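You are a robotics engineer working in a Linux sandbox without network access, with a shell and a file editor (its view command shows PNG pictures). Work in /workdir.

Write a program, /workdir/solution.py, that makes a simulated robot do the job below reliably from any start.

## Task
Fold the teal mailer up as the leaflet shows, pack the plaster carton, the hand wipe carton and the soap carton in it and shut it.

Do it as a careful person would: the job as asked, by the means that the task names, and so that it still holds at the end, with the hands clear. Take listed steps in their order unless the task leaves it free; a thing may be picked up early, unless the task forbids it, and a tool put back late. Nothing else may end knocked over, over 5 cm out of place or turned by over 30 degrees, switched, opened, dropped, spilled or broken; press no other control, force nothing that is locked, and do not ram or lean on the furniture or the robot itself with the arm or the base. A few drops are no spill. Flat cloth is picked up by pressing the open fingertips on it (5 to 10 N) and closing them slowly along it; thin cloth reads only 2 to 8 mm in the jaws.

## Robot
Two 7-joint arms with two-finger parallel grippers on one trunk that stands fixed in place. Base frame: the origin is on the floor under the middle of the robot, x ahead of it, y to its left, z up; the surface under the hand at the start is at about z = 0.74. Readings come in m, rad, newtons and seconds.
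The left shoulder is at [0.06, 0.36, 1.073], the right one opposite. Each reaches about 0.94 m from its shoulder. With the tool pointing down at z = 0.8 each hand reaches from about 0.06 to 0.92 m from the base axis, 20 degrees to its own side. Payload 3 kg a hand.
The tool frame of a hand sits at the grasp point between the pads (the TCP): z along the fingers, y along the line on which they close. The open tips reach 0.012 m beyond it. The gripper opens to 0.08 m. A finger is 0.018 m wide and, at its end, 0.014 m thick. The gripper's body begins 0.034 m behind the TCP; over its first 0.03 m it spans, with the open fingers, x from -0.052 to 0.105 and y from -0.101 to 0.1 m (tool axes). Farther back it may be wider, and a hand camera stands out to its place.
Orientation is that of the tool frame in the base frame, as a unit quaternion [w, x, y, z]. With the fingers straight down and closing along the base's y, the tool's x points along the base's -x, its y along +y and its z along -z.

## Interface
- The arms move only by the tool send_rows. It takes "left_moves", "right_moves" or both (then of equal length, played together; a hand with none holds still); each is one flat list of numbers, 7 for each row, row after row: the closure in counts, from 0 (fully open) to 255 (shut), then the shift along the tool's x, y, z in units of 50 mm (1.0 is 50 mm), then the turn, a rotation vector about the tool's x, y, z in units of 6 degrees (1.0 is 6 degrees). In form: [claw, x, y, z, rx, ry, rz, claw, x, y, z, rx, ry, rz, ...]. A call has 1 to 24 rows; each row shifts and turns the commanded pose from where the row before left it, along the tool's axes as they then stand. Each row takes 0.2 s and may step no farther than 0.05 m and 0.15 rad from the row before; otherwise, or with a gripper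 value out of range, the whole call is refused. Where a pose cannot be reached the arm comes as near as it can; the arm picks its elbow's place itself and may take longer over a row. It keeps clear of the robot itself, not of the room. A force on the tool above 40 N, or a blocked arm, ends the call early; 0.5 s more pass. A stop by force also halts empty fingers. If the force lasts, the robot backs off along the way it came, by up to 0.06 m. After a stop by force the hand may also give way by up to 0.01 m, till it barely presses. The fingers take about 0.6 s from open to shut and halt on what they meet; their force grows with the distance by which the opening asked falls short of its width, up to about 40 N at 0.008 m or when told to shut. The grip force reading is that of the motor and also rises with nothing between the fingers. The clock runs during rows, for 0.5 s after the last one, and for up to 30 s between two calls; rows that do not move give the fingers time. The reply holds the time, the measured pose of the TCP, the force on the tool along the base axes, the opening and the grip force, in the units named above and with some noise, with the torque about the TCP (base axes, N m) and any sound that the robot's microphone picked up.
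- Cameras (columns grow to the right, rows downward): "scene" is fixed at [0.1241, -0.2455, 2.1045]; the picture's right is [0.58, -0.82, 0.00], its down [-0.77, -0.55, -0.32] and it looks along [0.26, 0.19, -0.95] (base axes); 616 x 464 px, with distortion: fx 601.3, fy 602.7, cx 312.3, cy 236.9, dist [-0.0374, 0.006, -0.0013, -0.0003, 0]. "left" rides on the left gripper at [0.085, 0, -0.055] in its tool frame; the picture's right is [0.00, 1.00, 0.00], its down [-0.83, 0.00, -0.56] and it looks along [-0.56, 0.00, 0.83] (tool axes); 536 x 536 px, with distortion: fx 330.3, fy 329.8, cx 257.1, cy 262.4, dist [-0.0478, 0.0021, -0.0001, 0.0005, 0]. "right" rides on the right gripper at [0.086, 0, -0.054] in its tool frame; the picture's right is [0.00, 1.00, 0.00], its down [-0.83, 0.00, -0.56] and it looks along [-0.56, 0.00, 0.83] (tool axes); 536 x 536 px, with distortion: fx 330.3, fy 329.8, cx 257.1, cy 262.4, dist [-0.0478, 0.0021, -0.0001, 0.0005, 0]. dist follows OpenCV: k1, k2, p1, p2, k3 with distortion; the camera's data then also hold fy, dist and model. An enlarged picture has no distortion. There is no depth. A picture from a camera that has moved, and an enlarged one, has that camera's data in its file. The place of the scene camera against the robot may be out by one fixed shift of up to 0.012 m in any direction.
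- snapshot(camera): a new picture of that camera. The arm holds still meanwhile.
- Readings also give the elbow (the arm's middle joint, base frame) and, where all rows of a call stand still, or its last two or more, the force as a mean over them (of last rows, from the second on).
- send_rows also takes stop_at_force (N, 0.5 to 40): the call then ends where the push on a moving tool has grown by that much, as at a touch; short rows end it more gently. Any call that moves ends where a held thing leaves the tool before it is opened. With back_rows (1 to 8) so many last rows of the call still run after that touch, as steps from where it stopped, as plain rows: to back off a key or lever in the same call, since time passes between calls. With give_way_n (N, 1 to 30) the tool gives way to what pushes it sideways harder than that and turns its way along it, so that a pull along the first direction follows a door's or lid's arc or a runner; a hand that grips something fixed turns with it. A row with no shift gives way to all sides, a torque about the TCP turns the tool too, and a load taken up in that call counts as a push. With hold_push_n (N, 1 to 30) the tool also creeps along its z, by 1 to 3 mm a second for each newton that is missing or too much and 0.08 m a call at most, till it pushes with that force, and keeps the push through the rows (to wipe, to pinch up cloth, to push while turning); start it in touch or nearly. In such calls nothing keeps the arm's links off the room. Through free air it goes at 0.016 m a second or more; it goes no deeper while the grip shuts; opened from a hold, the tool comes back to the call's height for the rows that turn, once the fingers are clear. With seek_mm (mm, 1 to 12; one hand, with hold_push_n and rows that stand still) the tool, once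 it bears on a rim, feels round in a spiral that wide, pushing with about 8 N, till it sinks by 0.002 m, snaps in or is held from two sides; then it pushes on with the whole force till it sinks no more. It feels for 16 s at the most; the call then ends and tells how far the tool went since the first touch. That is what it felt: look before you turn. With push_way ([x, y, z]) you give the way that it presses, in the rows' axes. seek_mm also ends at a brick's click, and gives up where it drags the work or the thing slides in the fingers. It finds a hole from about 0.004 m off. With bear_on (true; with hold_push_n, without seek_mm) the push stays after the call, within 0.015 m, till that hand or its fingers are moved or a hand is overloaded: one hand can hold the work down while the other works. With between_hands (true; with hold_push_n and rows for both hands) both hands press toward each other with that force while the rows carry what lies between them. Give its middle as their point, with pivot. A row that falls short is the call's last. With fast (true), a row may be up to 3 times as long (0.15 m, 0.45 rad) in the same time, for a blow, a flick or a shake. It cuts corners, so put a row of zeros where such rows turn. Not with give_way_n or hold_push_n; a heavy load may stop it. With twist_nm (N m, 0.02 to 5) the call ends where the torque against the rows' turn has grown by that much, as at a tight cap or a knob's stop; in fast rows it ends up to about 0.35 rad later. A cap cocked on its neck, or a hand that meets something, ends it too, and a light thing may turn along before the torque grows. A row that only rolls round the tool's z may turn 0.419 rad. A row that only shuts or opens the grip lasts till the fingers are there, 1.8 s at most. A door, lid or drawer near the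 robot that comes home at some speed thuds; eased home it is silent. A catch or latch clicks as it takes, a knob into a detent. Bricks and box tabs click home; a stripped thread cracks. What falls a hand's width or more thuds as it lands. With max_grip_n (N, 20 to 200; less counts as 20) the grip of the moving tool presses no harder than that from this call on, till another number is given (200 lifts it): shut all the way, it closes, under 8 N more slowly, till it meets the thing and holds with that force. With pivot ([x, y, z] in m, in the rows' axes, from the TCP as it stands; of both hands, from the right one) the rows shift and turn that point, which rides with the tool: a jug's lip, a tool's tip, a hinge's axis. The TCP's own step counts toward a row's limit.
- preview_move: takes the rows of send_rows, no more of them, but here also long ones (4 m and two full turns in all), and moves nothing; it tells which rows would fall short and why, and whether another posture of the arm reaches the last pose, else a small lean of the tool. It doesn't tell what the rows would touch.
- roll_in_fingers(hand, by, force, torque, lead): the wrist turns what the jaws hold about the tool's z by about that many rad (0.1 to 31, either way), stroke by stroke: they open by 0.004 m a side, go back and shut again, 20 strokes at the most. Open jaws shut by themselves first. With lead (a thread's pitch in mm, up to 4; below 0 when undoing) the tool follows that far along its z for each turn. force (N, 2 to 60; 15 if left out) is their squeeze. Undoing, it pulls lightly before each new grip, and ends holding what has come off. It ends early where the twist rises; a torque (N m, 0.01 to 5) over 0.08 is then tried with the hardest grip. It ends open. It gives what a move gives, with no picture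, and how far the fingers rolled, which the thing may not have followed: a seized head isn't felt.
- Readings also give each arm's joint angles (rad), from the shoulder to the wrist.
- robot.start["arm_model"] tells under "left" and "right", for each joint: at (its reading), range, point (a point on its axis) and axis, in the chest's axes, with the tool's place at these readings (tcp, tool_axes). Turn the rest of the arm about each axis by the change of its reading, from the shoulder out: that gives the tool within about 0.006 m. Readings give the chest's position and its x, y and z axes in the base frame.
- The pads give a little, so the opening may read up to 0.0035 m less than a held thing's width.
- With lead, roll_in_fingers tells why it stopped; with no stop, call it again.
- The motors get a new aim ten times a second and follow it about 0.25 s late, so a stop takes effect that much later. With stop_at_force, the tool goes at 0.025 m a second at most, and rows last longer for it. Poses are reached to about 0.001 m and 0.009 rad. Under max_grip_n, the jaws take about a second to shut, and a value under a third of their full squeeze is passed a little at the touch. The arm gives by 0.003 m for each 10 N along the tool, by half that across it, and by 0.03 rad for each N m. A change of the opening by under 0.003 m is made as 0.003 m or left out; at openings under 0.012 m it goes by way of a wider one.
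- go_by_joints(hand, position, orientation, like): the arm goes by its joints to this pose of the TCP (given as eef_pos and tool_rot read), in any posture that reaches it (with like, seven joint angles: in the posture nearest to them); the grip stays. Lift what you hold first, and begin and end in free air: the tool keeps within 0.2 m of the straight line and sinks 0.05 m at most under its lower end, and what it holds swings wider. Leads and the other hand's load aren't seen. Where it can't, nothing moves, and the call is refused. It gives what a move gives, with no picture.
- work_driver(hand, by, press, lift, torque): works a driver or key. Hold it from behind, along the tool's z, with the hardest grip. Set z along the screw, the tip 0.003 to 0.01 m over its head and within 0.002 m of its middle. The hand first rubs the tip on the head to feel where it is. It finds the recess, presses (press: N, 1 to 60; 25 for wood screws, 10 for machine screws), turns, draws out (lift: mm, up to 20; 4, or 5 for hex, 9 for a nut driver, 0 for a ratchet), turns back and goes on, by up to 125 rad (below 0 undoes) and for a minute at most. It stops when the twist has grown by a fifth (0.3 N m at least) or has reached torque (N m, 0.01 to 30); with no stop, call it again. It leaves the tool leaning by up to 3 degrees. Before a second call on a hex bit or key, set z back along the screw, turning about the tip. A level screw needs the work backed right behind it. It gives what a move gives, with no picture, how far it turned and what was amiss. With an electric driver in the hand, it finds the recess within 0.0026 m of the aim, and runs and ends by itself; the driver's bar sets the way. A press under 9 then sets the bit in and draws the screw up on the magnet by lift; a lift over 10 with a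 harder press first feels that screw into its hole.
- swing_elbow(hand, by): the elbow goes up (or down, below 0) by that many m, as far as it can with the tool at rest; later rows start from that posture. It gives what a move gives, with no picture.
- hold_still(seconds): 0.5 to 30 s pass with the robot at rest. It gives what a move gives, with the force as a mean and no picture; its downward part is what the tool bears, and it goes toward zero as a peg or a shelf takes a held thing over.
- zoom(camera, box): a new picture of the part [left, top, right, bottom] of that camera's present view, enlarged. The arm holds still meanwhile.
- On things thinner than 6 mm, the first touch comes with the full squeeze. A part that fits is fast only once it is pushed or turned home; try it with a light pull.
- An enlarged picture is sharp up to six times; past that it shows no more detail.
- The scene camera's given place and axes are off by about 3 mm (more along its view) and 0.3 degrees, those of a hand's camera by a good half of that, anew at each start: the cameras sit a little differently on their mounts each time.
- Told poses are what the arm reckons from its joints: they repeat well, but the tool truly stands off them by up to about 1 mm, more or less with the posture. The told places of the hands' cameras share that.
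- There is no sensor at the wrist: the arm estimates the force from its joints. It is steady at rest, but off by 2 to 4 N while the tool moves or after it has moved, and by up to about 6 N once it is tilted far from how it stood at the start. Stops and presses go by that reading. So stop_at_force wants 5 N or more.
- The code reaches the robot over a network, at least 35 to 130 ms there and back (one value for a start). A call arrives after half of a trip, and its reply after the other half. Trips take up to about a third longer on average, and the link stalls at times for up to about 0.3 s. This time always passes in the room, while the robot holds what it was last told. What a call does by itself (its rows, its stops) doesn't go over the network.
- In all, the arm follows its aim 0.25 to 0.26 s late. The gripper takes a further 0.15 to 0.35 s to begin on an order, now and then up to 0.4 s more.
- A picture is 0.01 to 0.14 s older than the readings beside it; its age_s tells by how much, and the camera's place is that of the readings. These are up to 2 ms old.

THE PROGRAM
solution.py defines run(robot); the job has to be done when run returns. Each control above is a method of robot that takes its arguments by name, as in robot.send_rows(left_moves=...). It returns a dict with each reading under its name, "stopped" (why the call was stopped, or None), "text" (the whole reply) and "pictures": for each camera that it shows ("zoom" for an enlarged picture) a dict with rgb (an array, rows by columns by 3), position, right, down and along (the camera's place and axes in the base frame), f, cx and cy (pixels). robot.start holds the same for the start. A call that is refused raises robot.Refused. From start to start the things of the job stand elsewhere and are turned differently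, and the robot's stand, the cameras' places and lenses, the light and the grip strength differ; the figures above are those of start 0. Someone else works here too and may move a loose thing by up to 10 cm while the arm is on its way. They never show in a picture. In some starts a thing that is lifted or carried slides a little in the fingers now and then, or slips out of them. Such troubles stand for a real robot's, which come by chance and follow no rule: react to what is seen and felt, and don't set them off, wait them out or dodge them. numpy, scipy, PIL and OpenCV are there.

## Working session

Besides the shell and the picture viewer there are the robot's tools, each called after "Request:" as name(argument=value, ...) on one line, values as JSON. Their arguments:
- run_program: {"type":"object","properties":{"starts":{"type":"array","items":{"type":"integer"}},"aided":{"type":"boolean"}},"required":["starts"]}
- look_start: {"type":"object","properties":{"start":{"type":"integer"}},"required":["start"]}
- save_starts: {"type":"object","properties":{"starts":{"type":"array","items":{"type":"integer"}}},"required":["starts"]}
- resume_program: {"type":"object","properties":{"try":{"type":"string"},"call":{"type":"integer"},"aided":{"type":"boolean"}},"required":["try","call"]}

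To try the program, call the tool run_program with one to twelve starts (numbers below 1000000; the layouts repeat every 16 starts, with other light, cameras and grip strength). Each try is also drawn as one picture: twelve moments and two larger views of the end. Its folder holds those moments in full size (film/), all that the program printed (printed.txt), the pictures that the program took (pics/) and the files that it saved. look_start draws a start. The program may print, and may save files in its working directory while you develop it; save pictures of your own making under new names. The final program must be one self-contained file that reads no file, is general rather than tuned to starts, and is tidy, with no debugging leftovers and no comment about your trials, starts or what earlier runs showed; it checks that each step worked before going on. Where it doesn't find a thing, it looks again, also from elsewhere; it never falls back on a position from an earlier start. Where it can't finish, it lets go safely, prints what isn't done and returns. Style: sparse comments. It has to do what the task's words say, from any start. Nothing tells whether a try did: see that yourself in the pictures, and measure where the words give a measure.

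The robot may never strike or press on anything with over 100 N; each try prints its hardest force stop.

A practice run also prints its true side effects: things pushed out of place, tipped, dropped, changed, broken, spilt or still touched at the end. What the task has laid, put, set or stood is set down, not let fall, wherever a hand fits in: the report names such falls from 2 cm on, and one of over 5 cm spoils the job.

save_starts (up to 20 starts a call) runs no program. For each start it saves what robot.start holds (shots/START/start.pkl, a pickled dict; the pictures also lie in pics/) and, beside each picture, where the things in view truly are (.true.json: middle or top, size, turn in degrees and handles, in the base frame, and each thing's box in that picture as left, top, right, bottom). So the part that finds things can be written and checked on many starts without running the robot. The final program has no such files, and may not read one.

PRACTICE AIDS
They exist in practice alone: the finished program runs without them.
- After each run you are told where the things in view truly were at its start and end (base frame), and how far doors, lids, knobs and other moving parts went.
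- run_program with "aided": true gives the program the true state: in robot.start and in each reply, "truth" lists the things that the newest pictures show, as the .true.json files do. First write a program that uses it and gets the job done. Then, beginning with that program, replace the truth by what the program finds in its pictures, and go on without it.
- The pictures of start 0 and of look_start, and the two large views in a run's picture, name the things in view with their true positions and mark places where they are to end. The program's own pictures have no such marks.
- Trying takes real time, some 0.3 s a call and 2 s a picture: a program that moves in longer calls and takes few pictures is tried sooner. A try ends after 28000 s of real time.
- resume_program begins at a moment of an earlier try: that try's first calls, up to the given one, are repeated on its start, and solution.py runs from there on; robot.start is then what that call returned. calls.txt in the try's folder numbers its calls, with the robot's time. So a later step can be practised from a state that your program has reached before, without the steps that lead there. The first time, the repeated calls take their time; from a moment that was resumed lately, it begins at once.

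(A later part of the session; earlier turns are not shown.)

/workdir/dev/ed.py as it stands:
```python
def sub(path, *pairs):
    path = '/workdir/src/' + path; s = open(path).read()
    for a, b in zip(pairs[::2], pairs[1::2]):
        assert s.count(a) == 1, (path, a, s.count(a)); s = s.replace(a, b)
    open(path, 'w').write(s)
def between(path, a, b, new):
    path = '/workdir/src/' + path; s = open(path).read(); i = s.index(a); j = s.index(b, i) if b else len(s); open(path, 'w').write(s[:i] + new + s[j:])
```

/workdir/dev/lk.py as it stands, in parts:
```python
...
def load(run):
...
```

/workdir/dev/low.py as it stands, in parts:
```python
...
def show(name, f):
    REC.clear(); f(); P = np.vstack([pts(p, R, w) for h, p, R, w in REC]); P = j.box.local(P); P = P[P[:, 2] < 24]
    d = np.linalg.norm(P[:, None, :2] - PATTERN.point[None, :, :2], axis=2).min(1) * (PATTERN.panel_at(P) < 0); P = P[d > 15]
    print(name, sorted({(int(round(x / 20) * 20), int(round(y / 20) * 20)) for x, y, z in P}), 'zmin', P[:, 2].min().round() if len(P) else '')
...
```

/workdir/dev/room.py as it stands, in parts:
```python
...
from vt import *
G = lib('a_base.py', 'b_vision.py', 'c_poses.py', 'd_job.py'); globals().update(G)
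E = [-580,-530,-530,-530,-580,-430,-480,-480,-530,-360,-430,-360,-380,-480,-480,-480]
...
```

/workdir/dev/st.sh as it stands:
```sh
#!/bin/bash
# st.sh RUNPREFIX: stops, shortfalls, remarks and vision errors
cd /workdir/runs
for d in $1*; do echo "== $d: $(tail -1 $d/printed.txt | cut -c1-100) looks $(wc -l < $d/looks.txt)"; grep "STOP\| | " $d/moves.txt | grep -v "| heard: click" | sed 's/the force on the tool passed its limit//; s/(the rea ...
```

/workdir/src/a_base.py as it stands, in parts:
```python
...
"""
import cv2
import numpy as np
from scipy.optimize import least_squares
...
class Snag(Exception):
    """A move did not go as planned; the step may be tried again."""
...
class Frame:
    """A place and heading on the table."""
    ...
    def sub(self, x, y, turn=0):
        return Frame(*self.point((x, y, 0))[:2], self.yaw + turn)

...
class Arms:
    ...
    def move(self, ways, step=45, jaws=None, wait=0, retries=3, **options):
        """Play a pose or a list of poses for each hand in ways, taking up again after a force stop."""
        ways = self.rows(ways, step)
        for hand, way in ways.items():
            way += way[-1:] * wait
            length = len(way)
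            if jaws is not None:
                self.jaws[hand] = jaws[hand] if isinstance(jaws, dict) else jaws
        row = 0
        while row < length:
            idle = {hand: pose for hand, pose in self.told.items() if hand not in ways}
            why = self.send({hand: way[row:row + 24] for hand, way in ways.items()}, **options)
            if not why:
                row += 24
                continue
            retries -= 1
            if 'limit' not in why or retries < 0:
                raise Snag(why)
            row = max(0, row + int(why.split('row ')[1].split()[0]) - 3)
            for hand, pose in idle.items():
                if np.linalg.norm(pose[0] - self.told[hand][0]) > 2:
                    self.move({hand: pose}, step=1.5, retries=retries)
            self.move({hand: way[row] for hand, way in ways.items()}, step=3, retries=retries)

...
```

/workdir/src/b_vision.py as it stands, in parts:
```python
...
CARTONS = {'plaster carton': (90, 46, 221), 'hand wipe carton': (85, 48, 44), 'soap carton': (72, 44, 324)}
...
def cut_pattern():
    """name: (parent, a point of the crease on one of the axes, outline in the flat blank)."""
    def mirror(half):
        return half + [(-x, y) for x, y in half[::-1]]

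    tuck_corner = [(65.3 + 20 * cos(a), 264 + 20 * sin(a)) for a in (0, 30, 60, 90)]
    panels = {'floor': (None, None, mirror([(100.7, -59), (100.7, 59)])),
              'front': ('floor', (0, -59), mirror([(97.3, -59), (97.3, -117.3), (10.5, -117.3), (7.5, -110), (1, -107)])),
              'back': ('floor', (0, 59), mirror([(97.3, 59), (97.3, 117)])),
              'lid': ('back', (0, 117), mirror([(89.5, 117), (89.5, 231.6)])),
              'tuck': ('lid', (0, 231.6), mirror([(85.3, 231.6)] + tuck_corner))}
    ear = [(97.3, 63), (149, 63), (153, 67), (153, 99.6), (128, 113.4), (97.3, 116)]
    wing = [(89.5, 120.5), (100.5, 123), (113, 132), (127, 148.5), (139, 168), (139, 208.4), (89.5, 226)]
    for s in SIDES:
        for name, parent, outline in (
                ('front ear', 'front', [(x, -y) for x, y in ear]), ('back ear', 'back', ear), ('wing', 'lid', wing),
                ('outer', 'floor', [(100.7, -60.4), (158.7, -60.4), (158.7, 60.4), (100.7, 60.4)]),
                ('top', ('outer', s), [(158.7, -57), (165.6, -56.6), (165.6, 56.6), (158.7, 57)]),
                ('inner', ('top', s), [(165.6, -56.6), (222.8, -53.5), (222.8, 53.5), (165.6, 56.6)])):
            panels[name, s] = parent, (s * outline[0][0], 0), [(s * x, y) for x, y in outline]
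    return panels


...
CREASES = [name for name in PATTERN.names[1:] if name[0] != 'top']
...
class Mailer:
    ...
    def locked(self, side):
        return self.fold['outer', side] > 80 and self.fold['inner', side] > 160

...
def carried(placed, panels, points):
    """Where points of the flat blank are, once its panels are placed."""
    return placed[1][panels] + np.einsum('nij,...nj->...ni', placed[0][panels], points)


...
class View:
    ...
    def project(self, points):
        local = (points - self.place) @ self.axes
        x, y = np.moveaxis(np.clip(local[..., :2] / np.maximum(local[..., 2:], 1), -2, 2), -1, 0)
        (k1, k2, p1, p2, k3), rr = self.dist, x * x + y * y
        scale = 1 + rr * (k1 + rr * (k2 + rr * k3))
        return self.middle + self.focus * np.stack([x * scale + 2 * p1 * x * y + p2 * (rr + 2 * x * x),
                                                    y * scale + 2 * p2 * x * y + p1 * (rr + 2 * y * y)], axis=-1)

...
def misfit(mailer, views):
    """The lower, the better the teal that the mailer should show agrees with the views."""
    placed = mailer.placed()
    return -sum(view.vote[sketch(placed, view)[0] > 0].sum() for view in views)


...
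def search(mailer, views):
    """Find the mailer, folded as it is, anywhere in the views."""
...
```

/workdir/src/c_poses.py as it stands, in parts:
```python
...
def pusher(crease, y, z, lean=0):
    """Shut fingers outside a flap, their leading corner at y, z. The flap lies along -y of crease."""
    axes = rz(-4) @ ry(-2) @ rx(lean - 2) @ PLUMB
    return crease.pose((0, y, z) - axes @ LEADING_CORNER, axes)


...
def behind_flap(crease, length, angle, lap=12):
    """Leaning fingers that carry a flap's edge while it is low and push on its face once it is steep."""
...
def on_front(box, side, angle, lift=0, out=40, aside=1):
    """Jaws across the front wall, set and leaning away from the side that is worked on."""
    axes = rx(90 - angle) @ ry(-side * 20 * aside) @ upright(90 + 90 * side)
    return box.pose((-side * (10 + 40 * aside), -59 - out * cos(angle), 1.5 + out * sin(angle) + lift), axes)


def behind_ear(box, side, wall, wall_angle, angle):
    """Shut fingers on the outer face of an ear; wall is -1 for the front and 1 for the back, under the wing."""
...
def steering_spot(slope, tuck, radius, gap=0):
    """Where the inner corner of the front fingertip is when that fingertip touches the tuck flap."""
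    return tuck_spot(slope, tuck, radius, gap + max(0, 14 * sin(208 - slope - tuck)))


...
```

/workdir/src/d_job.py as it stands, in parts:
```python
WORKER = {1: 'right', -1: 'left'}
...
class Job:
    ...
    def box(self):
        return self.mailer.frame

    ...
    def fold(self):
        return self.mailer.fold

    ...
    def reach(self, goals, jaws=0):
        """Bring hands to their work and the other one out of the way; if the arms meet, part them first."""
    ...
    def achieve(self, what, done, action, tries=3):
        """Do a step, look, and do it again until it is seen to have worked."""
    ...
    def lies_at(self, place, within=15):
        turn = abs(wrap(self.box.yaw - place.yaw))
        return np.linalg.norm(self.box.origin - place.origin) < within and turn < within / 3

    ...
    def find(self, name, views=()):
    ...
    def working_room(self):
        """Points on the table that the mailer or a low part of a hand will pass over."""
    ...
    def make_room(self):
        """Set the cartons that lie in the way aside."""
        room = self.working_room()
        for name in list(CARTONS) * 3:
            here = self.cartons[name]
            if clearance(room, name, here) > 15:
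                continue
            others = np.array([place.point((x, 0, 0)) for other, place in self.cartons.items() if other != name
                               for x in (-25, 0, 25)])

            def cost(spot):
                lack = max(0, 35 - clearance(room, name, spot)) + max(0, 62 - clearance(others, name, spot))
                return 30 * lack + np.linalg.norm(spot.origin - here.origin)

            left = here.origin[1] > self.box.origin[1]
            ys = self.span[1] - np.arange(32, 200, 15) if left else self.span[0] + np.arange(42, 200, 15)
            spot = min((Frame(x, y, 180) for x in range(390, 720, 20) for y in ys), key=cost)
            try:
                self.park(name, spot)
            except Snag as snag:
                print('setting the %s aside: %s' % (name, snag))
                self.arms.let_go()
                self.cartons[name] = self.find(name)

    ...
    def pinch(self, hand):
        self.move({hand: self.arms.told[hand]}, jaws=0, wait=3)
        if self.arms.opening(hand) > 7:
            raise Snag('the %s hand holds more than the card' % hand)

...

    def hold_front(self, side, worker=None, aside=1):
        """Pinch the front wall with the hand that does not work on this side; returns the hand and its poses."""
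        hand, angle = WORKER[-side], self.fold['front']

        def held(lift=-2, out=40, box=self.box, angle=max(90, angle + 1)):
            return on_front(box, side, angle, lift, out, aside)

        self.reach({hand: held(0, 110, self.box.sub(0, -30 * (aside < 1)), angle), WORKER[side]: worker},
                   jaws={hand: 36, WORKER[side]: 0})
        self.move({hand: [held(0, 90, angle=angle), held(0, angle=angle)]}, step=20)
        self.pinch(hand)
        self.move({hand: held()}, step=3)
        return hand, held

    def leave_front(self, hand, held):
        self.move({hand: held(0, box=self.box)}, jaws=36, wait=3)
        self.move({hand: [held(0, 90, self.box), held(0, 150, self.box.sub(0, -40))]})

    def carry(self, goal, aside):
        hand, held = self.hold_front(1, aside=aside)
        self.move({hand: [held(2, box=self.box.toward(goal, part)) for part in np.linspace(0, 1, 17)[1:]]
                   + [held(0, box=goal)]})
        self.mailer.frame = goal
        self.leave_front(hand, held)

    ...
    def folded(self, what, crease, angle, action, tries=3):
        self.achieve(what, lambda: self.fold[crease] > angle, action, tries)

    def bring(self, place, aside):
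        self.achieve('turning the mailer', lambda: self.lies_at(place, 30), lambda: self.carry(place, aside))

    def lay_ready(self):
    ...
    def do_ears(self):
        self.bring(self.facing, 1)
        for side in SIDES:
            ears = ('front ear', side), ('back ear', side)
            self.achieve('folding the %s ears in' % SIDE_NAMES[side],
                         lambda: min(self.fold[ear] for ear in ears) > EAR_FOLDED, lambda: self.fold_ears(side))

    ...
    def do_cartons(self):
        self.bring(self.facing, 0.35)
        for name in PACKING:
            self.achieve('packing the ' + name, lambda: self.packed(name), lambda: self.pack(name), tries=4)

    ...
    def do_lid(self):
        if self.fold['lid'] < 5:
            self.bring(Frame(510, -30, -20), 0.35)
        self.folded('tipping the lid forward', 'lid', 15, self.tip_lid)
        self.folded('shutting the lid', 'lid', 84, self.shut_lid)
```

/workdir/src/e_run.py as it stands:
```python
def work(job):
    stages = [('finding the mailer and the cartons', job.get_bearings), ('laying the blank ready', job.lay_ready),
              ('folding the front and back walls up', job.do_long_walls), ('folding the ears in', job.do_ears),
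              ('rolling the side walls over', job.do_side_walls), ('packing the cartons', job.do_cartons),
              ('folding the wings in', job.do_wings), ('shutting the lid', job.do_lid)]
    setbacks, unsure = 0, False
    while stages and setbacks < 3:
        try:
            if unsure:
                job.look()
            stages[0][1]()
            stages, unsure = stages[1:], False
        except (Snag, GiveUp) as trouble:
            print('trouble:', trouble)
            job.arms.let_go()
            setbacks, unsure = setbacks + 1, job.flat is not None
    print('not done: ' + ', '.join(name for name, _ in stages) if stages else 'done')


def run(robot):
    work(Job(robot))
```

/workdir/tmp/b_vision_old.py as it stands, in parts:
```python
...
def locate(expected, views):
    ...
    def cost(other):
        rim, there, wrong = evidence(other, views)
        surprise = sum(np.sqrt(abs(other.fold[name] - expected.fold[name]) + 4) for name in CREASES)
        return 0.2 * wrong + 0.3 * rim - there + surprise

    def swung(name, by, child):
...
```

Request:
run_program(starts=[19,22,23,28], aided=true)

```text
start 19: the program ran to its end; ended at 785 s after 399 calls; force stops 0; side effects: none; picture: runs/086_start19/film.png
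truly, at the start (base frame, m): teal mailer middle [0.466, -0.084, 0.741], turned -95.0 degrees; plaster carton middle [0.374, -0.377, 0.748], turned -62.0 degrees; teal mailer inside top [0.47, -0.084, 0.743], turned -95.0 degrees; hand wipe carton middle [0.607, -0.408, 0.748], turned 44.0 degrees; soap carton middle [0.61, 0.153, 0.748], turned -102.0 degrees; teal mailer left lid wing middle [0.651, 0.01, 0.741], turned to 0.0 degrees (shut 90.0, open 0.0); teal mailer right inner wall middle [0.448, -0.277, 0.741], turned to 0.0 degrees (shut 90.0, open 0.0); teal mailer left back ear middle [0.564, 0.031, 0.741], turned to 0.0 degrees (shut 90.0, open 0.0); mailer leaflet middle [0.881, 0.02, 0.873], turned -86.0 degrees; teal mailer right back ear middle [0.541, -0.215, 0.741], turned to 0.0 degrees (shut 90.0, open 0.0); teal mailer right wall top middle [0.451, -0.245, 0.741], turned to 0.0 degrees (shut 90.0, open 0.0); teal mailer lid middle [0.64, -0.1, 0.741], turned to -0.0 degrees (shut 90.0, open 0.0); teal mailer tuck flap middle [0.722, -0.108, 0.741], turned to -0.0 degrees (shut 90.0, open 0.0); teal mailer right lid wing middle [0.631, -0.21, 0.741], turned to 0.0 degrees (shut 90.0, open 0.0); teal mailer right outer wall middle [0.454, -0.213, 0.741], turned to -0.0 degrees (shut 90.0, open 0.0); teal mailer back wall middle [0.554, -0.092, 0.741], turned to -0.0 degrees (shut 90.0, open 0.0)
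truly, at the end (base frame, m): teal mailer middle [0.512, -0.032, 0.741], turned -20.0 degrees; teal mailer left wall top middle [0.42, 0.001, 0.8], turned to 88.8 degrees (shut 90.0, open 0.0); teal mailer lid middle [0.512, -0.032, 0.797], turned to 91.1 degrees (shut 90.0, open 0.0); teal mailer front wall middle [0.491, -0.088, 0.77], turned to 89.3 degrees (shut 90.0, open 0.0); teal mailer tuck flap middle [0.492, -0.085, 0.769], turned to 88.5 degrees (shut 90.0, open 0.0); teal mailer back wall middle [0.532, 0.022, 0.771], turned to 91.1 degrees (shut 90.0, open 0.0); teal mailer right wall top middle [0.604, -0.066, 0.8], turned to 88.1 degrees (shut 90.0, open 0.0); teal mailer left back ear middle [0.431, 0.031, 0.769], turned to 89.5 degrees (shut 90.0, open 0.0); teal mailer left lid wing middle [0.428, -0.002, 0.776], turned to 92.0 degrees (shut 90.0, open 0.0); teal mailer left inner wall middle [0.423, 0.0, 0.771], turned to 90.5 degrees (shut 90.0, open 0.0); teal mailer left outer wall middle [0.417, 0.002, 0.771], turned to 89.5 degrees (shut 90.0, open 0.0); teal mailer right lid wing middle [0.596, -0.063, 0.776], turned to 90.6 degrees (shut 90.0, open 0.0); teal mailer right inner wall middle [0.6, -0.064, 0.771], turned to 91.2 degrees (shut 90.0, open 0.0); teal mailer right outer wall middle [0.607, -0.067, 0.771], turned to 89.5 degrees (shut 90.0, open 0.0); mailer leaflet middle [0.881, 0.02, 0.873], turned -86.0 degrees
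truly, parts that move: teal mailer left lid wing turns from 90 (shut) to 0 (open) degrees: 0 at the start, 0 to 156.3 on the way, 92 at the end; teal mailer right inner wall turns from 90 (shut) to 0 (open) degrees: 0 at the start, 0 to 112 on the way, 91.2 at the end; teal mailer left back ear turns from 90 (shut) to 0 (open) degrees: 0 at the start, 0 to 150.5 on the way, 89.5 at the end; teal mailer right back ear turns from 90 (shut) to 0 (open) degrees: 0 at the start, 0 to 145.6 on the way, 89.5 at the end; teal mailer right wall top turns from 90 (shut) to 0 (open) degrees: 0 at the start, -0.2 to 92.4 on the way, 88.1 at the end; teal mailer lid turns from 90 (shut) to 0 (open) degrees: -0 at the start, -45.2 to 91.1 on the way, 91.1 at the end; teal mailer tuck flap turns from 90 (shut) to 0 (open) degrees: -0 at the start, -0 to 116.4 on the way, 88.5 at the end; teal mailer right lid wing turns from 90 (shut) to 0 (open) degrees: 0 at the start, 0 to 153.8 on the way, 90.6 at the end
done

start 22: the program ran to its end; ended at 812 s after 399 calls; force stops 0; side effects: none; picture: runs/086_start22/film.png
truly, at the start (base frame, m): teal mailer middle [0.467, -0.154, 0.741], turned 28.0 degrees; plaster carton middle [0.399, -0.401, 0.748], turned 119.0 degrees; teal mailer inside top [0.465, -0.15, 0.743], turned 28.0 degrees; hand wipe carton middle [0.525, -0.401, 0.748], turned -84.0 degrees; soap carton middle [0.497, 0.302, 0.748], turned -145.0 degrees; teal mailer right inner wall middle [0.638, -0.061, 0.741], turned to 0.0 degrees (shut 90.0, open 0.0); teal mailer right wall top middle [0.61, -0.077, 0.741], turned to 0.0 degrees (shut 90.0, open 0.0); teal mailer right back ear middle [0.534, -0.019, 0.741], turned to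 0.0 degrees (shut 90.0, open 0.0); teal mailer right outer wall middle [0.581, -0.092, 0.741], turned to -0.0 degrees (shut 90.0, open 0.0); teal mailer right lid wing middle [0.481, 0.053, 0.741], turned to 0.0 degrees (shut 90.0, open 0.0); teal mailer left front ear middle [0.4, -0.289, 0.741], turned to -0.0 degrees (shut 90.0, open 0.0); teal mailer right front ear middle [0.617, -0.171, 0.741], turned to -0.0 degrees (shut 90.0, open 0.0); mailer leaflet middle [0.869, -0.056, 0.873], turned -91.0 degrees; teal mailer front wall middle [0.509, -0.231, 0.741], turned to 0.0 degrees (shut 90.0, open 0.0); teal mailer back wall middle [0.425, -0.076, 0.741], turned to -0.0 degrees (shut 90.0, open 0.0); teal mailer left outer wall middle [0.353, -0.216, 0.741], turned to -0.0 degrees (shut 90.0, open 0.0)
truly, at the end (base frame, m): teal mailer middle [0.512, -0.031, 0.741], turned -19.0 degrees; teal mailer left wall top middle [0.42, 0.001, 0.8], turned to 89.8 degrees (shut 90.0, open 0.0); teal mailer lid middle [0.512, -0.031, 0.798], turned to 90.2 degrees (shut 90.0, open 0.0); teal mailer tuck flap middle [0.494, -0.085, 0.771], turned to 89.4 degrees (shut 90.0, open 0.0); teal mailer front wall middle [0.493, -0.088, 0.77], turned to 89.2 degrees (shut 90.0, open 0.0); teal mailer back wall middle [0.531, 0.024, 0.771], turned to 91.1 degrees (shut 90.0, open 0.0); teal mailer left back ear middle [0.431, 0.031, 0.769], turned to 89.5 degrees (shut 90.0, open 0.0); teal mailer right wall top middle [0.605, -0.063, 0.8], turned to 88.3 degrees (shut 90.0, open 0.0); teal mailer left lid wing middle [0.428, -0.003, 0.777], turned to 91.7 degrees (shut 90.0, open 0.0); teal mailer left inner wall middle [0.424, -0.001, 0.771], turned to 89.5 degrees (shut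 90.0, open 0.0); teal mailer left outer wall middle [0.417, 0.002, 0.771], turned to 89.5 degrees (shut 90.0, open 0.0); teal mailer right lid wing middle [0.596, -0.061, 0.777], turned to 92.0 degrees (shut 90.0, open 0.0); teal mailer right inner wall middle [0.601, -0.062, 0.771], turned to 91.0 degrees (shut 90.0, open 0.0); teal mailer right outer wall middle [0.608, -0.064, 0.771], turned to 89.5 degrees (shut 90.0, open 0.0); mailer leaflet middle [0.869, -0.056, 0.873], turned -91.0 degrees
truly, parts that move: teal mailer right inner wall turns from 90 (shut) to 0 (open) degrees: 0 at the start, 0 to 111.6 on the way, 91 at the end; teal mailer right wall top turns from 90 (shut) to 0 (open) degrees: 0 at the start, -0.1 to 91.6 on the way, 88.3 at the end; teal mailer right back ear turns from 90 (shut) to 0 (open) degrees: 0 at the start, 0 to 147.1 on the way, 89.5 at the end; teal mailer right outer wall turns from 90 (shut) to 0 (open) degrees: -0 at the start, -0 to 90.4 on the way, 89.5 at the end; teal mailer right lid wing turns from 90 (shut) to 0 (open) degrees: 0 at the start, 0 to 155.9 on the way, 92 at the end; teal mailer left front ear turns from 90 (shut) to 0 (open) degrees: -0 at the start, -31.6 to 148.6 on the way, 89.5 at the end; teal mailer right front ear turns from 90 (shut) to 0 (open) degrees: -0 at the start, -31.6 to 151.5 on the way, 89.5 at the end; teal mailer front wall turns from 90 (shut) to 0 (open) degrees: 0 at the start, 0 to 147.8 on the way, 89.2 at the end
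done

start 23: the program ran to its end; ended at 741 s after 371 calls; force stops 0; side effects: none; picture: runs/086_start23/film.png
truly, at the start (base frame, m): teal mailer middle [0.449, -0.073, 0.741], turned -60.0 degrees; plaster carton middle [0.388, -0.347, 0.748], turned -44.0 degrees; teal mailer inside top [0.452, -0.071, 0.743], turned -60.0 degrees; hand wipe carton middle [0.628, -0.316, 0.748], turned -43.0 degrees; soap carton middle [0.631, 0.228, 0.748], turned 107.0 degrees; teal mailer right front ear middle [0.436, -0.223, 0.741], turned to -0.0 degrees (shut 90.0, open 0.0); teal mailer right inner wall middle [0.546, -0.241, 0.741], turned to 0.0 degrees (shut 90.0, open 0.0); teal mailer right wall top middle [0.53, -0.214, 0.741], turned to 0.0 degrees (shut 90.0, open 0.0); teal mailer left lid wing middle [0.546, 0.111, 0.741], turned to 0.0 degrees (shut 90.0, open 0.0); teal mailer right outer wall middle [0.514, -0.186, 0.741], turned to -0.0 degrees (shut 90.0, open 0.0); teal mailer left back ear middle [0.462, 0.077, 0.741], turned to 0.0 degrees (shut 90.0, open 0.0); teal mailer lid middle [0.6, 0.014, 0.741], turned to -0.0 degrees (shut 90.0, open 0.0); teal mailer tuck flap middle [0.672, 0.056, 0.741], turned to -0.0 degrees (shut 90.0, open 0.0); teal mailer back wall middle [0.525, -0.029, 0.741], turned to -0.0 degrees (shut 90.0, open 0.0); teal mailer front wall middle [0.373, -0.117, 0.741], turned to 0.0 degrees (shut 90.0, open 0.0); teal mailer right back ear middle [0.586, -0.137, 0.741], turned to 0.0 degrees (shut 90.0, open 0.0)
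truly, at the end (base frame, m): teal mailer middle [0.512, -0.03, 0.741], turned -19.0 degrees; teal mailer left wall top middle [0.419, 0.002, 0.8], turned to 90.2 degrees (shut 90.0, open 0.0); teal mailer lid middle [0.512, -0.03, 0.799], turned to 89.0 degrees (shut 90.0, open 0.0); teal mailer tuck flap middle [0.493, -0.083, 0.773], turned to 90.6 degrees (shut 90.0, open 0.0); teal mailer front wall middle [0.492, -0.086, 0.77], turned to 89.1 degrees (shut 90.0, open 0.0); teal mailer back wall middle [0.531, 0.025, 0.771], turned to 91.3 degrees (shut 90.0, open 0.0); teal mailer left back ear middle [0.43, 0.033, 0.769], turned to 89.5 degrees (shut 90.0, open 0.0); teal mailer right wall top middle [0.604, -0.062, 0.8], turned to 88.0 degrees (shut 90.0, open 0.0); teal mailer left lid wing middle [0.427, -0.001, 0.778], turned to 90.6 degrees (shut 90.0, open 0.0); teal mailer left inner wall middle [0.423, 0.001, 0.771], turned to 89.1 degrees (shut 90.0, open 0.0); teal mailer left outer wall middle [0.416, 0.003, 0.771], turned to 89.5 degrees (shut 90.0, open 0.0); teal mailer right lid wing middle [0.596, -0.06, 0.778], turned to 90.5 degrees (shut 90.0, open 0.0); teal mailer right inner wall middle [0.6, -0.061, 0.771], turned to 91.3 degrees (shut 90.0, open 0.0); teal mailer right outer wall middle [0.607, -0.063, 0.771], turned to 89.5 degrees (shut 90.0, open 0.0); mailer leaflet middle [0.867, 0.12, 0.873], turned -85.0 degrees
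truly, parts that move: teal mailer right front ear turns from 90 (shut) to 0 (open) degrees: -0 at the start, -27.9 to 147.8 on the way, 89.5 at the end; teal mailer right inner wall turns from 90 (shut) to 0 (open) degrees: 0 at the start, 0 to 110.6 on the way, 91.3 at the end; teal mailer right wall top turns from 90 (shut) to 0 (open) degrees: 0 at the start, -0.1 to 97.7 on the way, 88 at the end; teal mailer left lid wing turns from 90 (shut) to 0 (open) degrees: 0 at the start, 0 to 153.9 on the way, 90.6 at the end; teal mailer right outer wall turns from 90 (shut) to 0 (open) degrees: -0 at the start, -0 to 90.4 on the way, 89.5 at the end; teal mailer left back ear turns from 90 (shut) to 0 (open) degrees: 0 at the start, -0.5 to 149.2 on the way, 89.5 at the end; teal mailer lid turns from 90 (shut) to 0 (open) degrees: -0 at the start, -47.5 to 89 on the way, 89 at the end; teal mailer tuck flap turns from 90 (shut) to 0 (open) degrees: -0 at the start, -0 to 117 on the way, 90.6 at the end
done

start 28: the program ran to its end; ended at 783 s after 386 calls; force stops 0; side effects: none; picture: runs/086_start28/film.png
truly, at the start (base frame, m): teal mailer middle [0.569, 0.09, 0.741], turned -17.0 degrees; plaster carton middle [0.465, -0.186, 0.748], turned -11.0 degrees; teal mailer inside top [0.57, 0.094, 0.743], turned -17.0 degrees; hand wipe carton middle [0.658, -0.238, 0.748], turned -52.0 degrees; soap carton middle [0.441, 0.366, 0.748], turned 22.0 degrees; teal mailer left lid wing middle [0.514, 0.29, 0.741], turned to 0.0 degrees (shut 90.0, open 0.0); teal mailer left back ear middle [0.476, 0.208, 0.741], turned to 0.0 degrees (shut 90.0, open 0.0); teal mailer lid middle [0.619, 0.257, 0.741], turned to -0.0 degrees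 (shut 90.0, open 0.0); teal mailer tuck flap middle [0.643, 0.336, 0.741], turned to -0.0 degrees (shut 90.0, open 0.0); teal mailer back wall middle [0.594, 0.174, 0.741], turned to -0.0 degrees (shut 90.0, open 0.0); teal mailer left outer wall middle [0.445, 0.127, 0.741], turned to -0.0 degrees (shut 90.0, open 0.0); teal mailer left wall top middle [0.414, 0.137, 0.741], turned to 0.0 degrees (shut 90.0, open 0.0); teal mailer left inner wall middle [0.383, 0.146, 0.741], turned to 0.0 degrees (shut 90.0, open 0.0); teal mailer right lid wing middle [0.726, 0.226, 0.741], turned to 0.0 degrees (shut 90.0, open 0.0); teal mailer front wall middle [0.544, 0.006, 0.741], turned to 0.0 degrees (shut 90.0, open 0.0); teal mailer left front ear middle [0.426, 0.042, 0.741], turned to -0.0 degrees (shut 90.0, open 0.0)
truly, at the end (base frame, m): teal mailer middle [0.51, -0.031, 0.741], turned -20.0 degrees; teal mailer left wall top middle [0.418, 0.002, 0.8], turned to 90.1 degrees (shut 90.0, open 0.0); teal mailer lid middle [0.51, -0.031, 0.797], turned to 91.1 degrees (shut 90.0, open 0.0); teal mailer front wall middle [0.49, -0.087, 0.77], turned to 89.2 degrees (shut 90.0, open 0.0); teal mailer tuck flap middle [0.491, -0.084, 0.769], turned to 88.5 degrees (shut 90.0, open 0.0); teal mailer right wall top middle [0.602, -0.065, 0.8], turned to 88.7 degrees (shut 90.0, open 0.0); teal mailer back wall middle [0.53, 0.023, 0.771], turned to 91.2 degrees (shut 90.0, open 0.0); teal mailer left back ear middle [0.429, 0.032, 0.769], turned to 89.5 degrees (shut 90.0, open 0.0); teal mailer left lid wing middle [0.427, -0.001, 0.776], turned to 91.7 degrees (shut 90.0, open 0.0); teal mailer left inner wall middle [0.422, 0.001, 0.771], turned to 89.2 degrees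 (shut 90.0, open 0.0); teal mailer left outer wall middle [0.415, 0.003, 0.771], turned to 89.5 degrees (shut 90.0, open 0.0); teal mailer right lid wing middle [0.593, -0.062, 0.776], turned to 93.1 degrees (shut 90.0, open 0.0); teal mailer right inner wall middle [0.598, -0.064, 0.771], turned to 90.6 degrees (shut 90.0, open 0.0); teal mailer right outer wall middle [0.605, -0.066, 0.771], turned to 89.5 degrees (shut 90.0, open 0.0)
truly, parts that move: teal mailer left lid wing turns from 90 (shut) to 0 (open) degrees: 0 at the start, 0 to 155.7 on the way, 91.7 at the end; teal mailer left back ear turns from 90 (shut) to 0 (open) degrees: 0 at the start, 0 to 149.3 on the way, 89.5 at the end; teal mailer lid turns from 90 (shut) to 0 (open) degrees: -0 at the start, -47.3 to 91.1 on the way, 91.1 at the end; teal mailer tuck flap turns from 90 (shut) to 0 (open) degrees: -0 at the start, -0 to 115.2 on the way, 88.5 at the end; teal mailer back wall turns from 90 (shut) to 0 (open) degrees: -0 at the start, -0.3 to 133 on the way, 91.2 at the end; teal mailer left outer wall turns from 90 (shut) to 0 (open) degrees: -0 at the start, -0 to 90.4 on the way, 89.5 at the end; teal mailer left wall top turns from 90 (shut) to 0 (open) degrees: 0 at the start, 0 to 99.2 on the way, 90.1 at the end; teal mailer left inner wall turns from 90 (shut) to 0 (open) degrees: 0 at the start, 0 to 110.5 on the way, 89.2 at the end
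done
```

```bash
cd /workdir; W=200 bash dev/st.sh 086 | head -50
```

```text
== 086_start19: done looks 22
65 t105 elbows_out:226 l[-178   80   63] e1.2 F[ 1  2 -4] o0 r[178 -80  64] e1.2 F[-1 -1 -1] o0  M[1 1] 0 t0 | right hand out of reach, : row 1
369 t725 carry:1139 l[-33 -66  45] e3.5 F[3 2 0] o3 B=89 M[-78 -20] 68 t0 | the left wrist leant on something, up to 6 N
look@63 t93 (465 -83 264.7) lo=-4 li=9 q0.95 5s ERR [-0.8 -0.9] -0.0 li+9
look@166 t314 (529 -111 -89.8) B=67 ro=-5 ri=11 q0.93 4s ERR [-0.3 -0.9] -0.0 ro-5
look@183 t358 (528 -110 -89.6) rfe=86 rbe=83 q0.94 3s ERR [-0.7 -0.7] 0.2 ro-5
look@201 t402 (527 -110 -89.4) lfe=87 lbe=86 q0.93 5s ERR [-0.4 -0.4] 0.1 ro-6
look@216 t430 (526 -110 -89.2) ro=36 ri=9 lo=4 li=-9 q0.94 3s ERR [-0.3 -0.2] -0.2 ri+6
== 086_start22: done looks 23
369 t747 carry:1139 l[  1 -72  42] e0.8 F[-1  2  1] o3 B=89 M[-44 -27] 67 t0 | the left wrist leant on something, up to 4 N
== 086_start23: done looks 22
244 t499 elbows_out:226 l[-402  -67  299] e1.0 F[ 0 -2 -2] o80 r[ 310 -147  132] e2.1 F[ 0 -2 -1] o80  M[-1 -2] 0 t0 | right hand out of reach, : row 1
341 t678 carry:1139 l[ 37 -82  41] e0.9 F[ 0 -1  2] o3 B=89 M[ -6 -34] 65 t0 | the left wrist leant on something, up to 5 N
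== 086_start28: done looks 22
356 t720 carry:1139 l[ 71 -91  43] e1.6 F[ 0 -1  2] o3 B=89 M[ 31 -42] 62 t0 | the left wrist leant on something, up to 5 N
```

```bash
cd /workdir; python3 - <<'EOF'
import sys; sys.path.insert(0,'dev')
from ed import *
sub('a_base.py', 'import cv2\n', 'import re\n\nimport cv2\n',
'''            if 'limit' not in why or retries < 0:
                raise Snag(why)
            row = max(0, row + int(why.split('row ')[1].split()[0]) - 3)
''', '''            stop = re.search(r'row (\\d+).*limit', why)
            if not stop or retries < 0:
                raise Snag(why)
            row = max(0, row + int(stop.group(1)) - 3)
''')
between('d_job.py', '    def hold_front(', '    def leave_front(', '''    def hold_front(self, side, worker=None, aside=1, hand=None):
        """Pinch the front wall clear of a side, while the other hand waits at worker. Returns the hand and its poses."""
        hand, angle = hand or WORKER[-side], self.fold['front']

        def held(lift=-2, out=40, box=self.box, angle=max(90, angle + 1)):
            return on_front(box, side, angle, lift, out, aside)

        self.reach({WORKER[side]: worker, hand: held(0, 110, self.box.sub(0, -30 * (aside < 1)), angle)},
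                   jaws={'left': 0, 'right': 0, hand: 36})
        self.move({hand: [held(0, 90, angle=angle), held(0, angle=angle)]}, step=20)
        self.pinch(hand)
        self.move({hand: held()}, step=3)
        return hand, held

''')
sub('d_job.py', '''    def carry(self, goal, aside):
        hand, held = self.hold_front(1, aside=aside)
''', '''    def carry(self, goal):
        """Once the walls are locked the lid stands high, and only the right wrist keeps clear of it."""
        hand, held = self.hold_front(1, aside=0.35, hand='right') if self.mailer.locked(-1) else self.hold_front(1)
''', '''    def bring(self, place, aside):
        self.achieve('turning the mailer', lambda: self.lies_at(place, 30), lambda: self.carry(place, aside))
''', '''    def bring(self, place):
        self.achieve('turning the mailer', lambda: self.lies_at(place, 30), lambda: self.carry(place))
''', '''        room = self.working_room()
''', '''        room = self.working_room()
        self.cartons = {name: self.cartons.get(name) or self.find(name) for name in CARTONS}
''', '''        self.folded('shutting the lid', 'lid', 84, self.shut_lid)''',
'''        self.achieve('shutting the lid', lambda: self.fold['lid'] > 84 and self.fold['tuck'] > 80, self.shut_lid)''')
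s = open('src/d_job.py').read().replace('self.bring(self.facing, 1)', 'self.bring(self.facing)').replace('self.bring(self.facing, 0.35)', 'self.bring(self.facing)').replace('self.bring(Frame(510, -30, -20), 0.35)', 'self.bring(Frame(510, -30, -20))')
open('src/d_job.py', 'w').write(s)
EOF
awk 'length > 120 {print FILENAME": "FNR": "$0}' src/a_base.py src/b_vision.py src/c_poses.py src/d_job.py src/e_run.py
python3 - <<'EOF'
import pickle, glob, numpy as np
for d in sorted(glob.glob('/workdir/runs/0[78]*_start*/log.pkl')):
    if d.split('/')[3][:3] < '077': continue
    S = pickle.load(open(d, 'rb'))['shots']; last = {}; out = []
    for s in S:
        for t in s['truth']:
            if 'carton' in t['name'] or 'leaflet' in t['name'] or 'shirt' in t['name'] and 0:
                p = np.array(t['centre'][:2]) * 1000
                if t['name'] in last and np.linalg.norm(p - last[t['name']]) > 4 and t['centre'][2] < 0.7495 : out.append('%s@%d %.0f' % (t['name'][0], s['n'], np.linalg.norm(p - last[t['name']])))
                last[t['name']] = p
    print(d.split('/')[3], out)
EOF
```

```text
src/b_vision.py: 14:               'front': ('floor', (0, -59), mirror([(97.3, -59), (97.3, -117.3), (10.5, -117.3), (7.5, -110), (1, -107)])),
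src/b_vision.py: 166:     """Draw the teal that a view should show. Also returns the rim pieces in sight and the way to the camera from each."""
src/b_vision.py: 248:     return panels[keep], points[keep], found, normals, np.minimum(length[keep] / 2.5, 1), np.clip(fall / 0.15 - 0.2, 0, 1)
src/b_vision.py: 253:     return np.concatenate([size * clear * np.einsum('ni,ni->n', view.project(carried(placed, panels, points)) - found, normals)
src/b_vision.py: 282:         return misfit(other, views) + 8 * sum(np.sqrt(abs(other.fold[name] - expected.fold[name]) + 4) for name in CREASES)
src/c_poses.py: 81:     """Level jaws pointing in from the side; the front finger's tip is outside the wing's crease and ahead of the lid."""
src/d_job.py: 350:         """Pinch the front wall clear of a side, while the other hand waits at worker. Returns the hand and its poses."""
src/d_job.py: 382:             way = [behind_ear(box, side, wall, wall_angle, a) for a in (*np.arange(start, 91, 15), *range(100, 151, 10))]
src/d_job.py: 400:         self.move({hand: [behind_flap(crease, 113, a, 15) for a in np.linspace(88, 36, 7)] + [pusher(crease, -130, 75, 28)]})
src/d_job.py: 516:         """One hand backs the box. The other steers the tuck flap in with one finger and presses the lid with the other."""
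src/d_job.py: 527:         spots = [steering_spot(*np.maximum(now, stage), 32) for stage in (now, (124, 52), (130, 62), (133, 72), (135, 84),
077_start0 ['s@25 276']
077_start5 ['p@24 280', 'h@38 81', 's@55 73']
077_start9 ['p@25 130', 'h@40 69', 'h@173 35']
078_start0 []
079_start0 ['s@27 274']
079_start11 ['p@24 170', 'h@38 100', 'h@160 4']
079_start5 ['p@24 279', 'h@38 81', 's@52 72']
080_start1 ['h@24 76', 'h@158 35']
080_start10 ['p@24 134', 'h@39 136']
080_start4 ['s@25 368']
081_start1 ['h@24 76', 'h@154 7']
081_start10 ['p@24 134', 'h@39 137']
081_start4 ['s@25 368']
082_start4 []
083_start4 []
084_start4 ['h@261 67']
085_start15 ['p@27 144', 'h@42 111', 'h@174 8']
085_start2 ['h@25 17']
085_start3 ['p@20 27', 'p@31 81', 's@45 53', 'h@167 34', 's@188 6']
086_start19 ['p@20 27', 'p@31 73', 'h@45 81', 's@59 115']
086_start22 ['p@25 24', 'h@39 92', 's@53 106']
086_start23 ['h@24 63', 's@38 110', 'p@52 66']
086_start28 ['p@25 169', 'h@39 62', 's@53 39']
```

```bash
cd /workdir; python3 - <<'EOF'
import sys; sys.path.insert(0,'dev')
from ed import *
sub('b_vision.py',
'''    panels = {'floor': (None, None, mirror([(100.7, -59), (100.7, 59)])),
              'front': ('floor', (0, -59), mirror([(97.3, -59), (97.3, -117.3), (10.5, -117.3), (7.5, -110), (1, -107)])),
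''', '''    thumb_notch = [(10.5, -117.3), (7.5, -110), (1, -107)]
    panels = {'floor': (None, None, mirror([(100.7, -59), (100.7, 59)])),
              'front': ('floor', (0, -59), mirror([(97.3, -59), (97.3, -117.3)] + thumb_notch)),
''',
'Draw the teal that a view should show. Also returns the rim pieces in sight and the way to the camera from each.',
'Draw the teal that a view should show. Also returns the rim pieces in sight and their ways to the camera.',
'''    return panels[keep], points[keep], found, normals, np.minimum(length[keep] / 2.5, 1), np.clip(fall / 0.15 - 0.2, 0, 1)
''', '''    size, clear = np.minimum(length[keep] / 2.5, 1), np.clip(fall / 0.15 - 0.2, 0, 1)
    return panels[keep], points[keep], found, normals, size, clear
''', '''    return np.concatenate([size * clear * np.einsum('ni,ni->n', view.project(carried(placed, panels, points)) - found, normals)
                           for view, (panels, points, found, normals, size, clear) in zip(views, matches)])
''', '''    return np.concatenate([size * clear * ((view.project(carried(placed, panels, points)) - found) * normals).sum(1)
                           for view, (panels, points, found, normals, size, clear) in zip(views, matches)])
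''', '''        return misfit(other, views) + 8 * sum(np.sqrt(abs(other.fold[name] - expected.fold[name]) + 4) for name in CREASES)
''', '''        surprise = sum(np.sqrt(abs(other.fold[name] - expected.fold[name]) + 4) for name in CREASES)
        return misfit(other, views) + 8 * surprise
''')
sub('c_poses.py', "Level jaws pointing in from the side; the front finger's tip is outside the wing's crease and ahead of the lid.",
 "Level jaws pointing in from the side, the front fingertip outside the wing's crease and ahead of the lid.")
sub('d_job.py', 'Pinch the front wall clear of a side, while the other hand waits at worker. Returns the hand and its poses.',
 'Pinch the front wall clear of a side while the other hand waits at worker; returns the hand and its poses.',
'''            way = [behind_ear(box, side, wall, wall_angle, a) for a in (*np.arange(start, 91, 15), *range(100, 151, 10))]
''', '''            angles = *np.arange(start, 91, 15), *range(100, 151, 10)
            way = [behind_ear(box, side, wall, wall_angle, a) for a in angles]
''', '''        self.move({hand: [behind_flap(crease, 113, a, 15) for a in np.linspace(88, 36, 7)] + [pusher(crease, -130, 75, 28)]})
''', '''        self.move({hand: [behind_flap(crease, 113, a, 15) for a in np.linspace(88, 36, 7)]
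                   + [pusher(crease, -130, 75, 28)]})
''', 'One hand backs the box. The other steers the tuck flap in with one finger and presses the lid with the other.',
 'One hand backs the box; the other steers the tuck flap in with one finger, then presses with the other.',
'''        spots = [steering_spot(*np.maximum(now, stage), 32) for stage in (now, (124, 52), (130, 62), (133, 72), (135, 84),
                                                                      (137, 96), (139, 108), (141, 116), (146, 116))]
''', '''        curling = now, (124, 52), (130, 62), (133, 72), (135, 84), (137, 96), (139, 108), (141, 116), (146, 116)
        spots = [steering_spot(*np.maximum(now, stage), 32) for stage in curling]
''')
EOF
src/mk.sh a_base.py b_vision.py c_poses.py d_job.py e_run.py; awk 'length > 120 {print FNR": "$0}' solution.py; python3 -m pyflakes solution.py 2>&1 | head; python3 -m py_compile solution.py; wc solution.py; cp solution.py tmp/cand1.py
```

```text
python3.13: No module named pyflakes
 1390  8546 69071 solution.py
```

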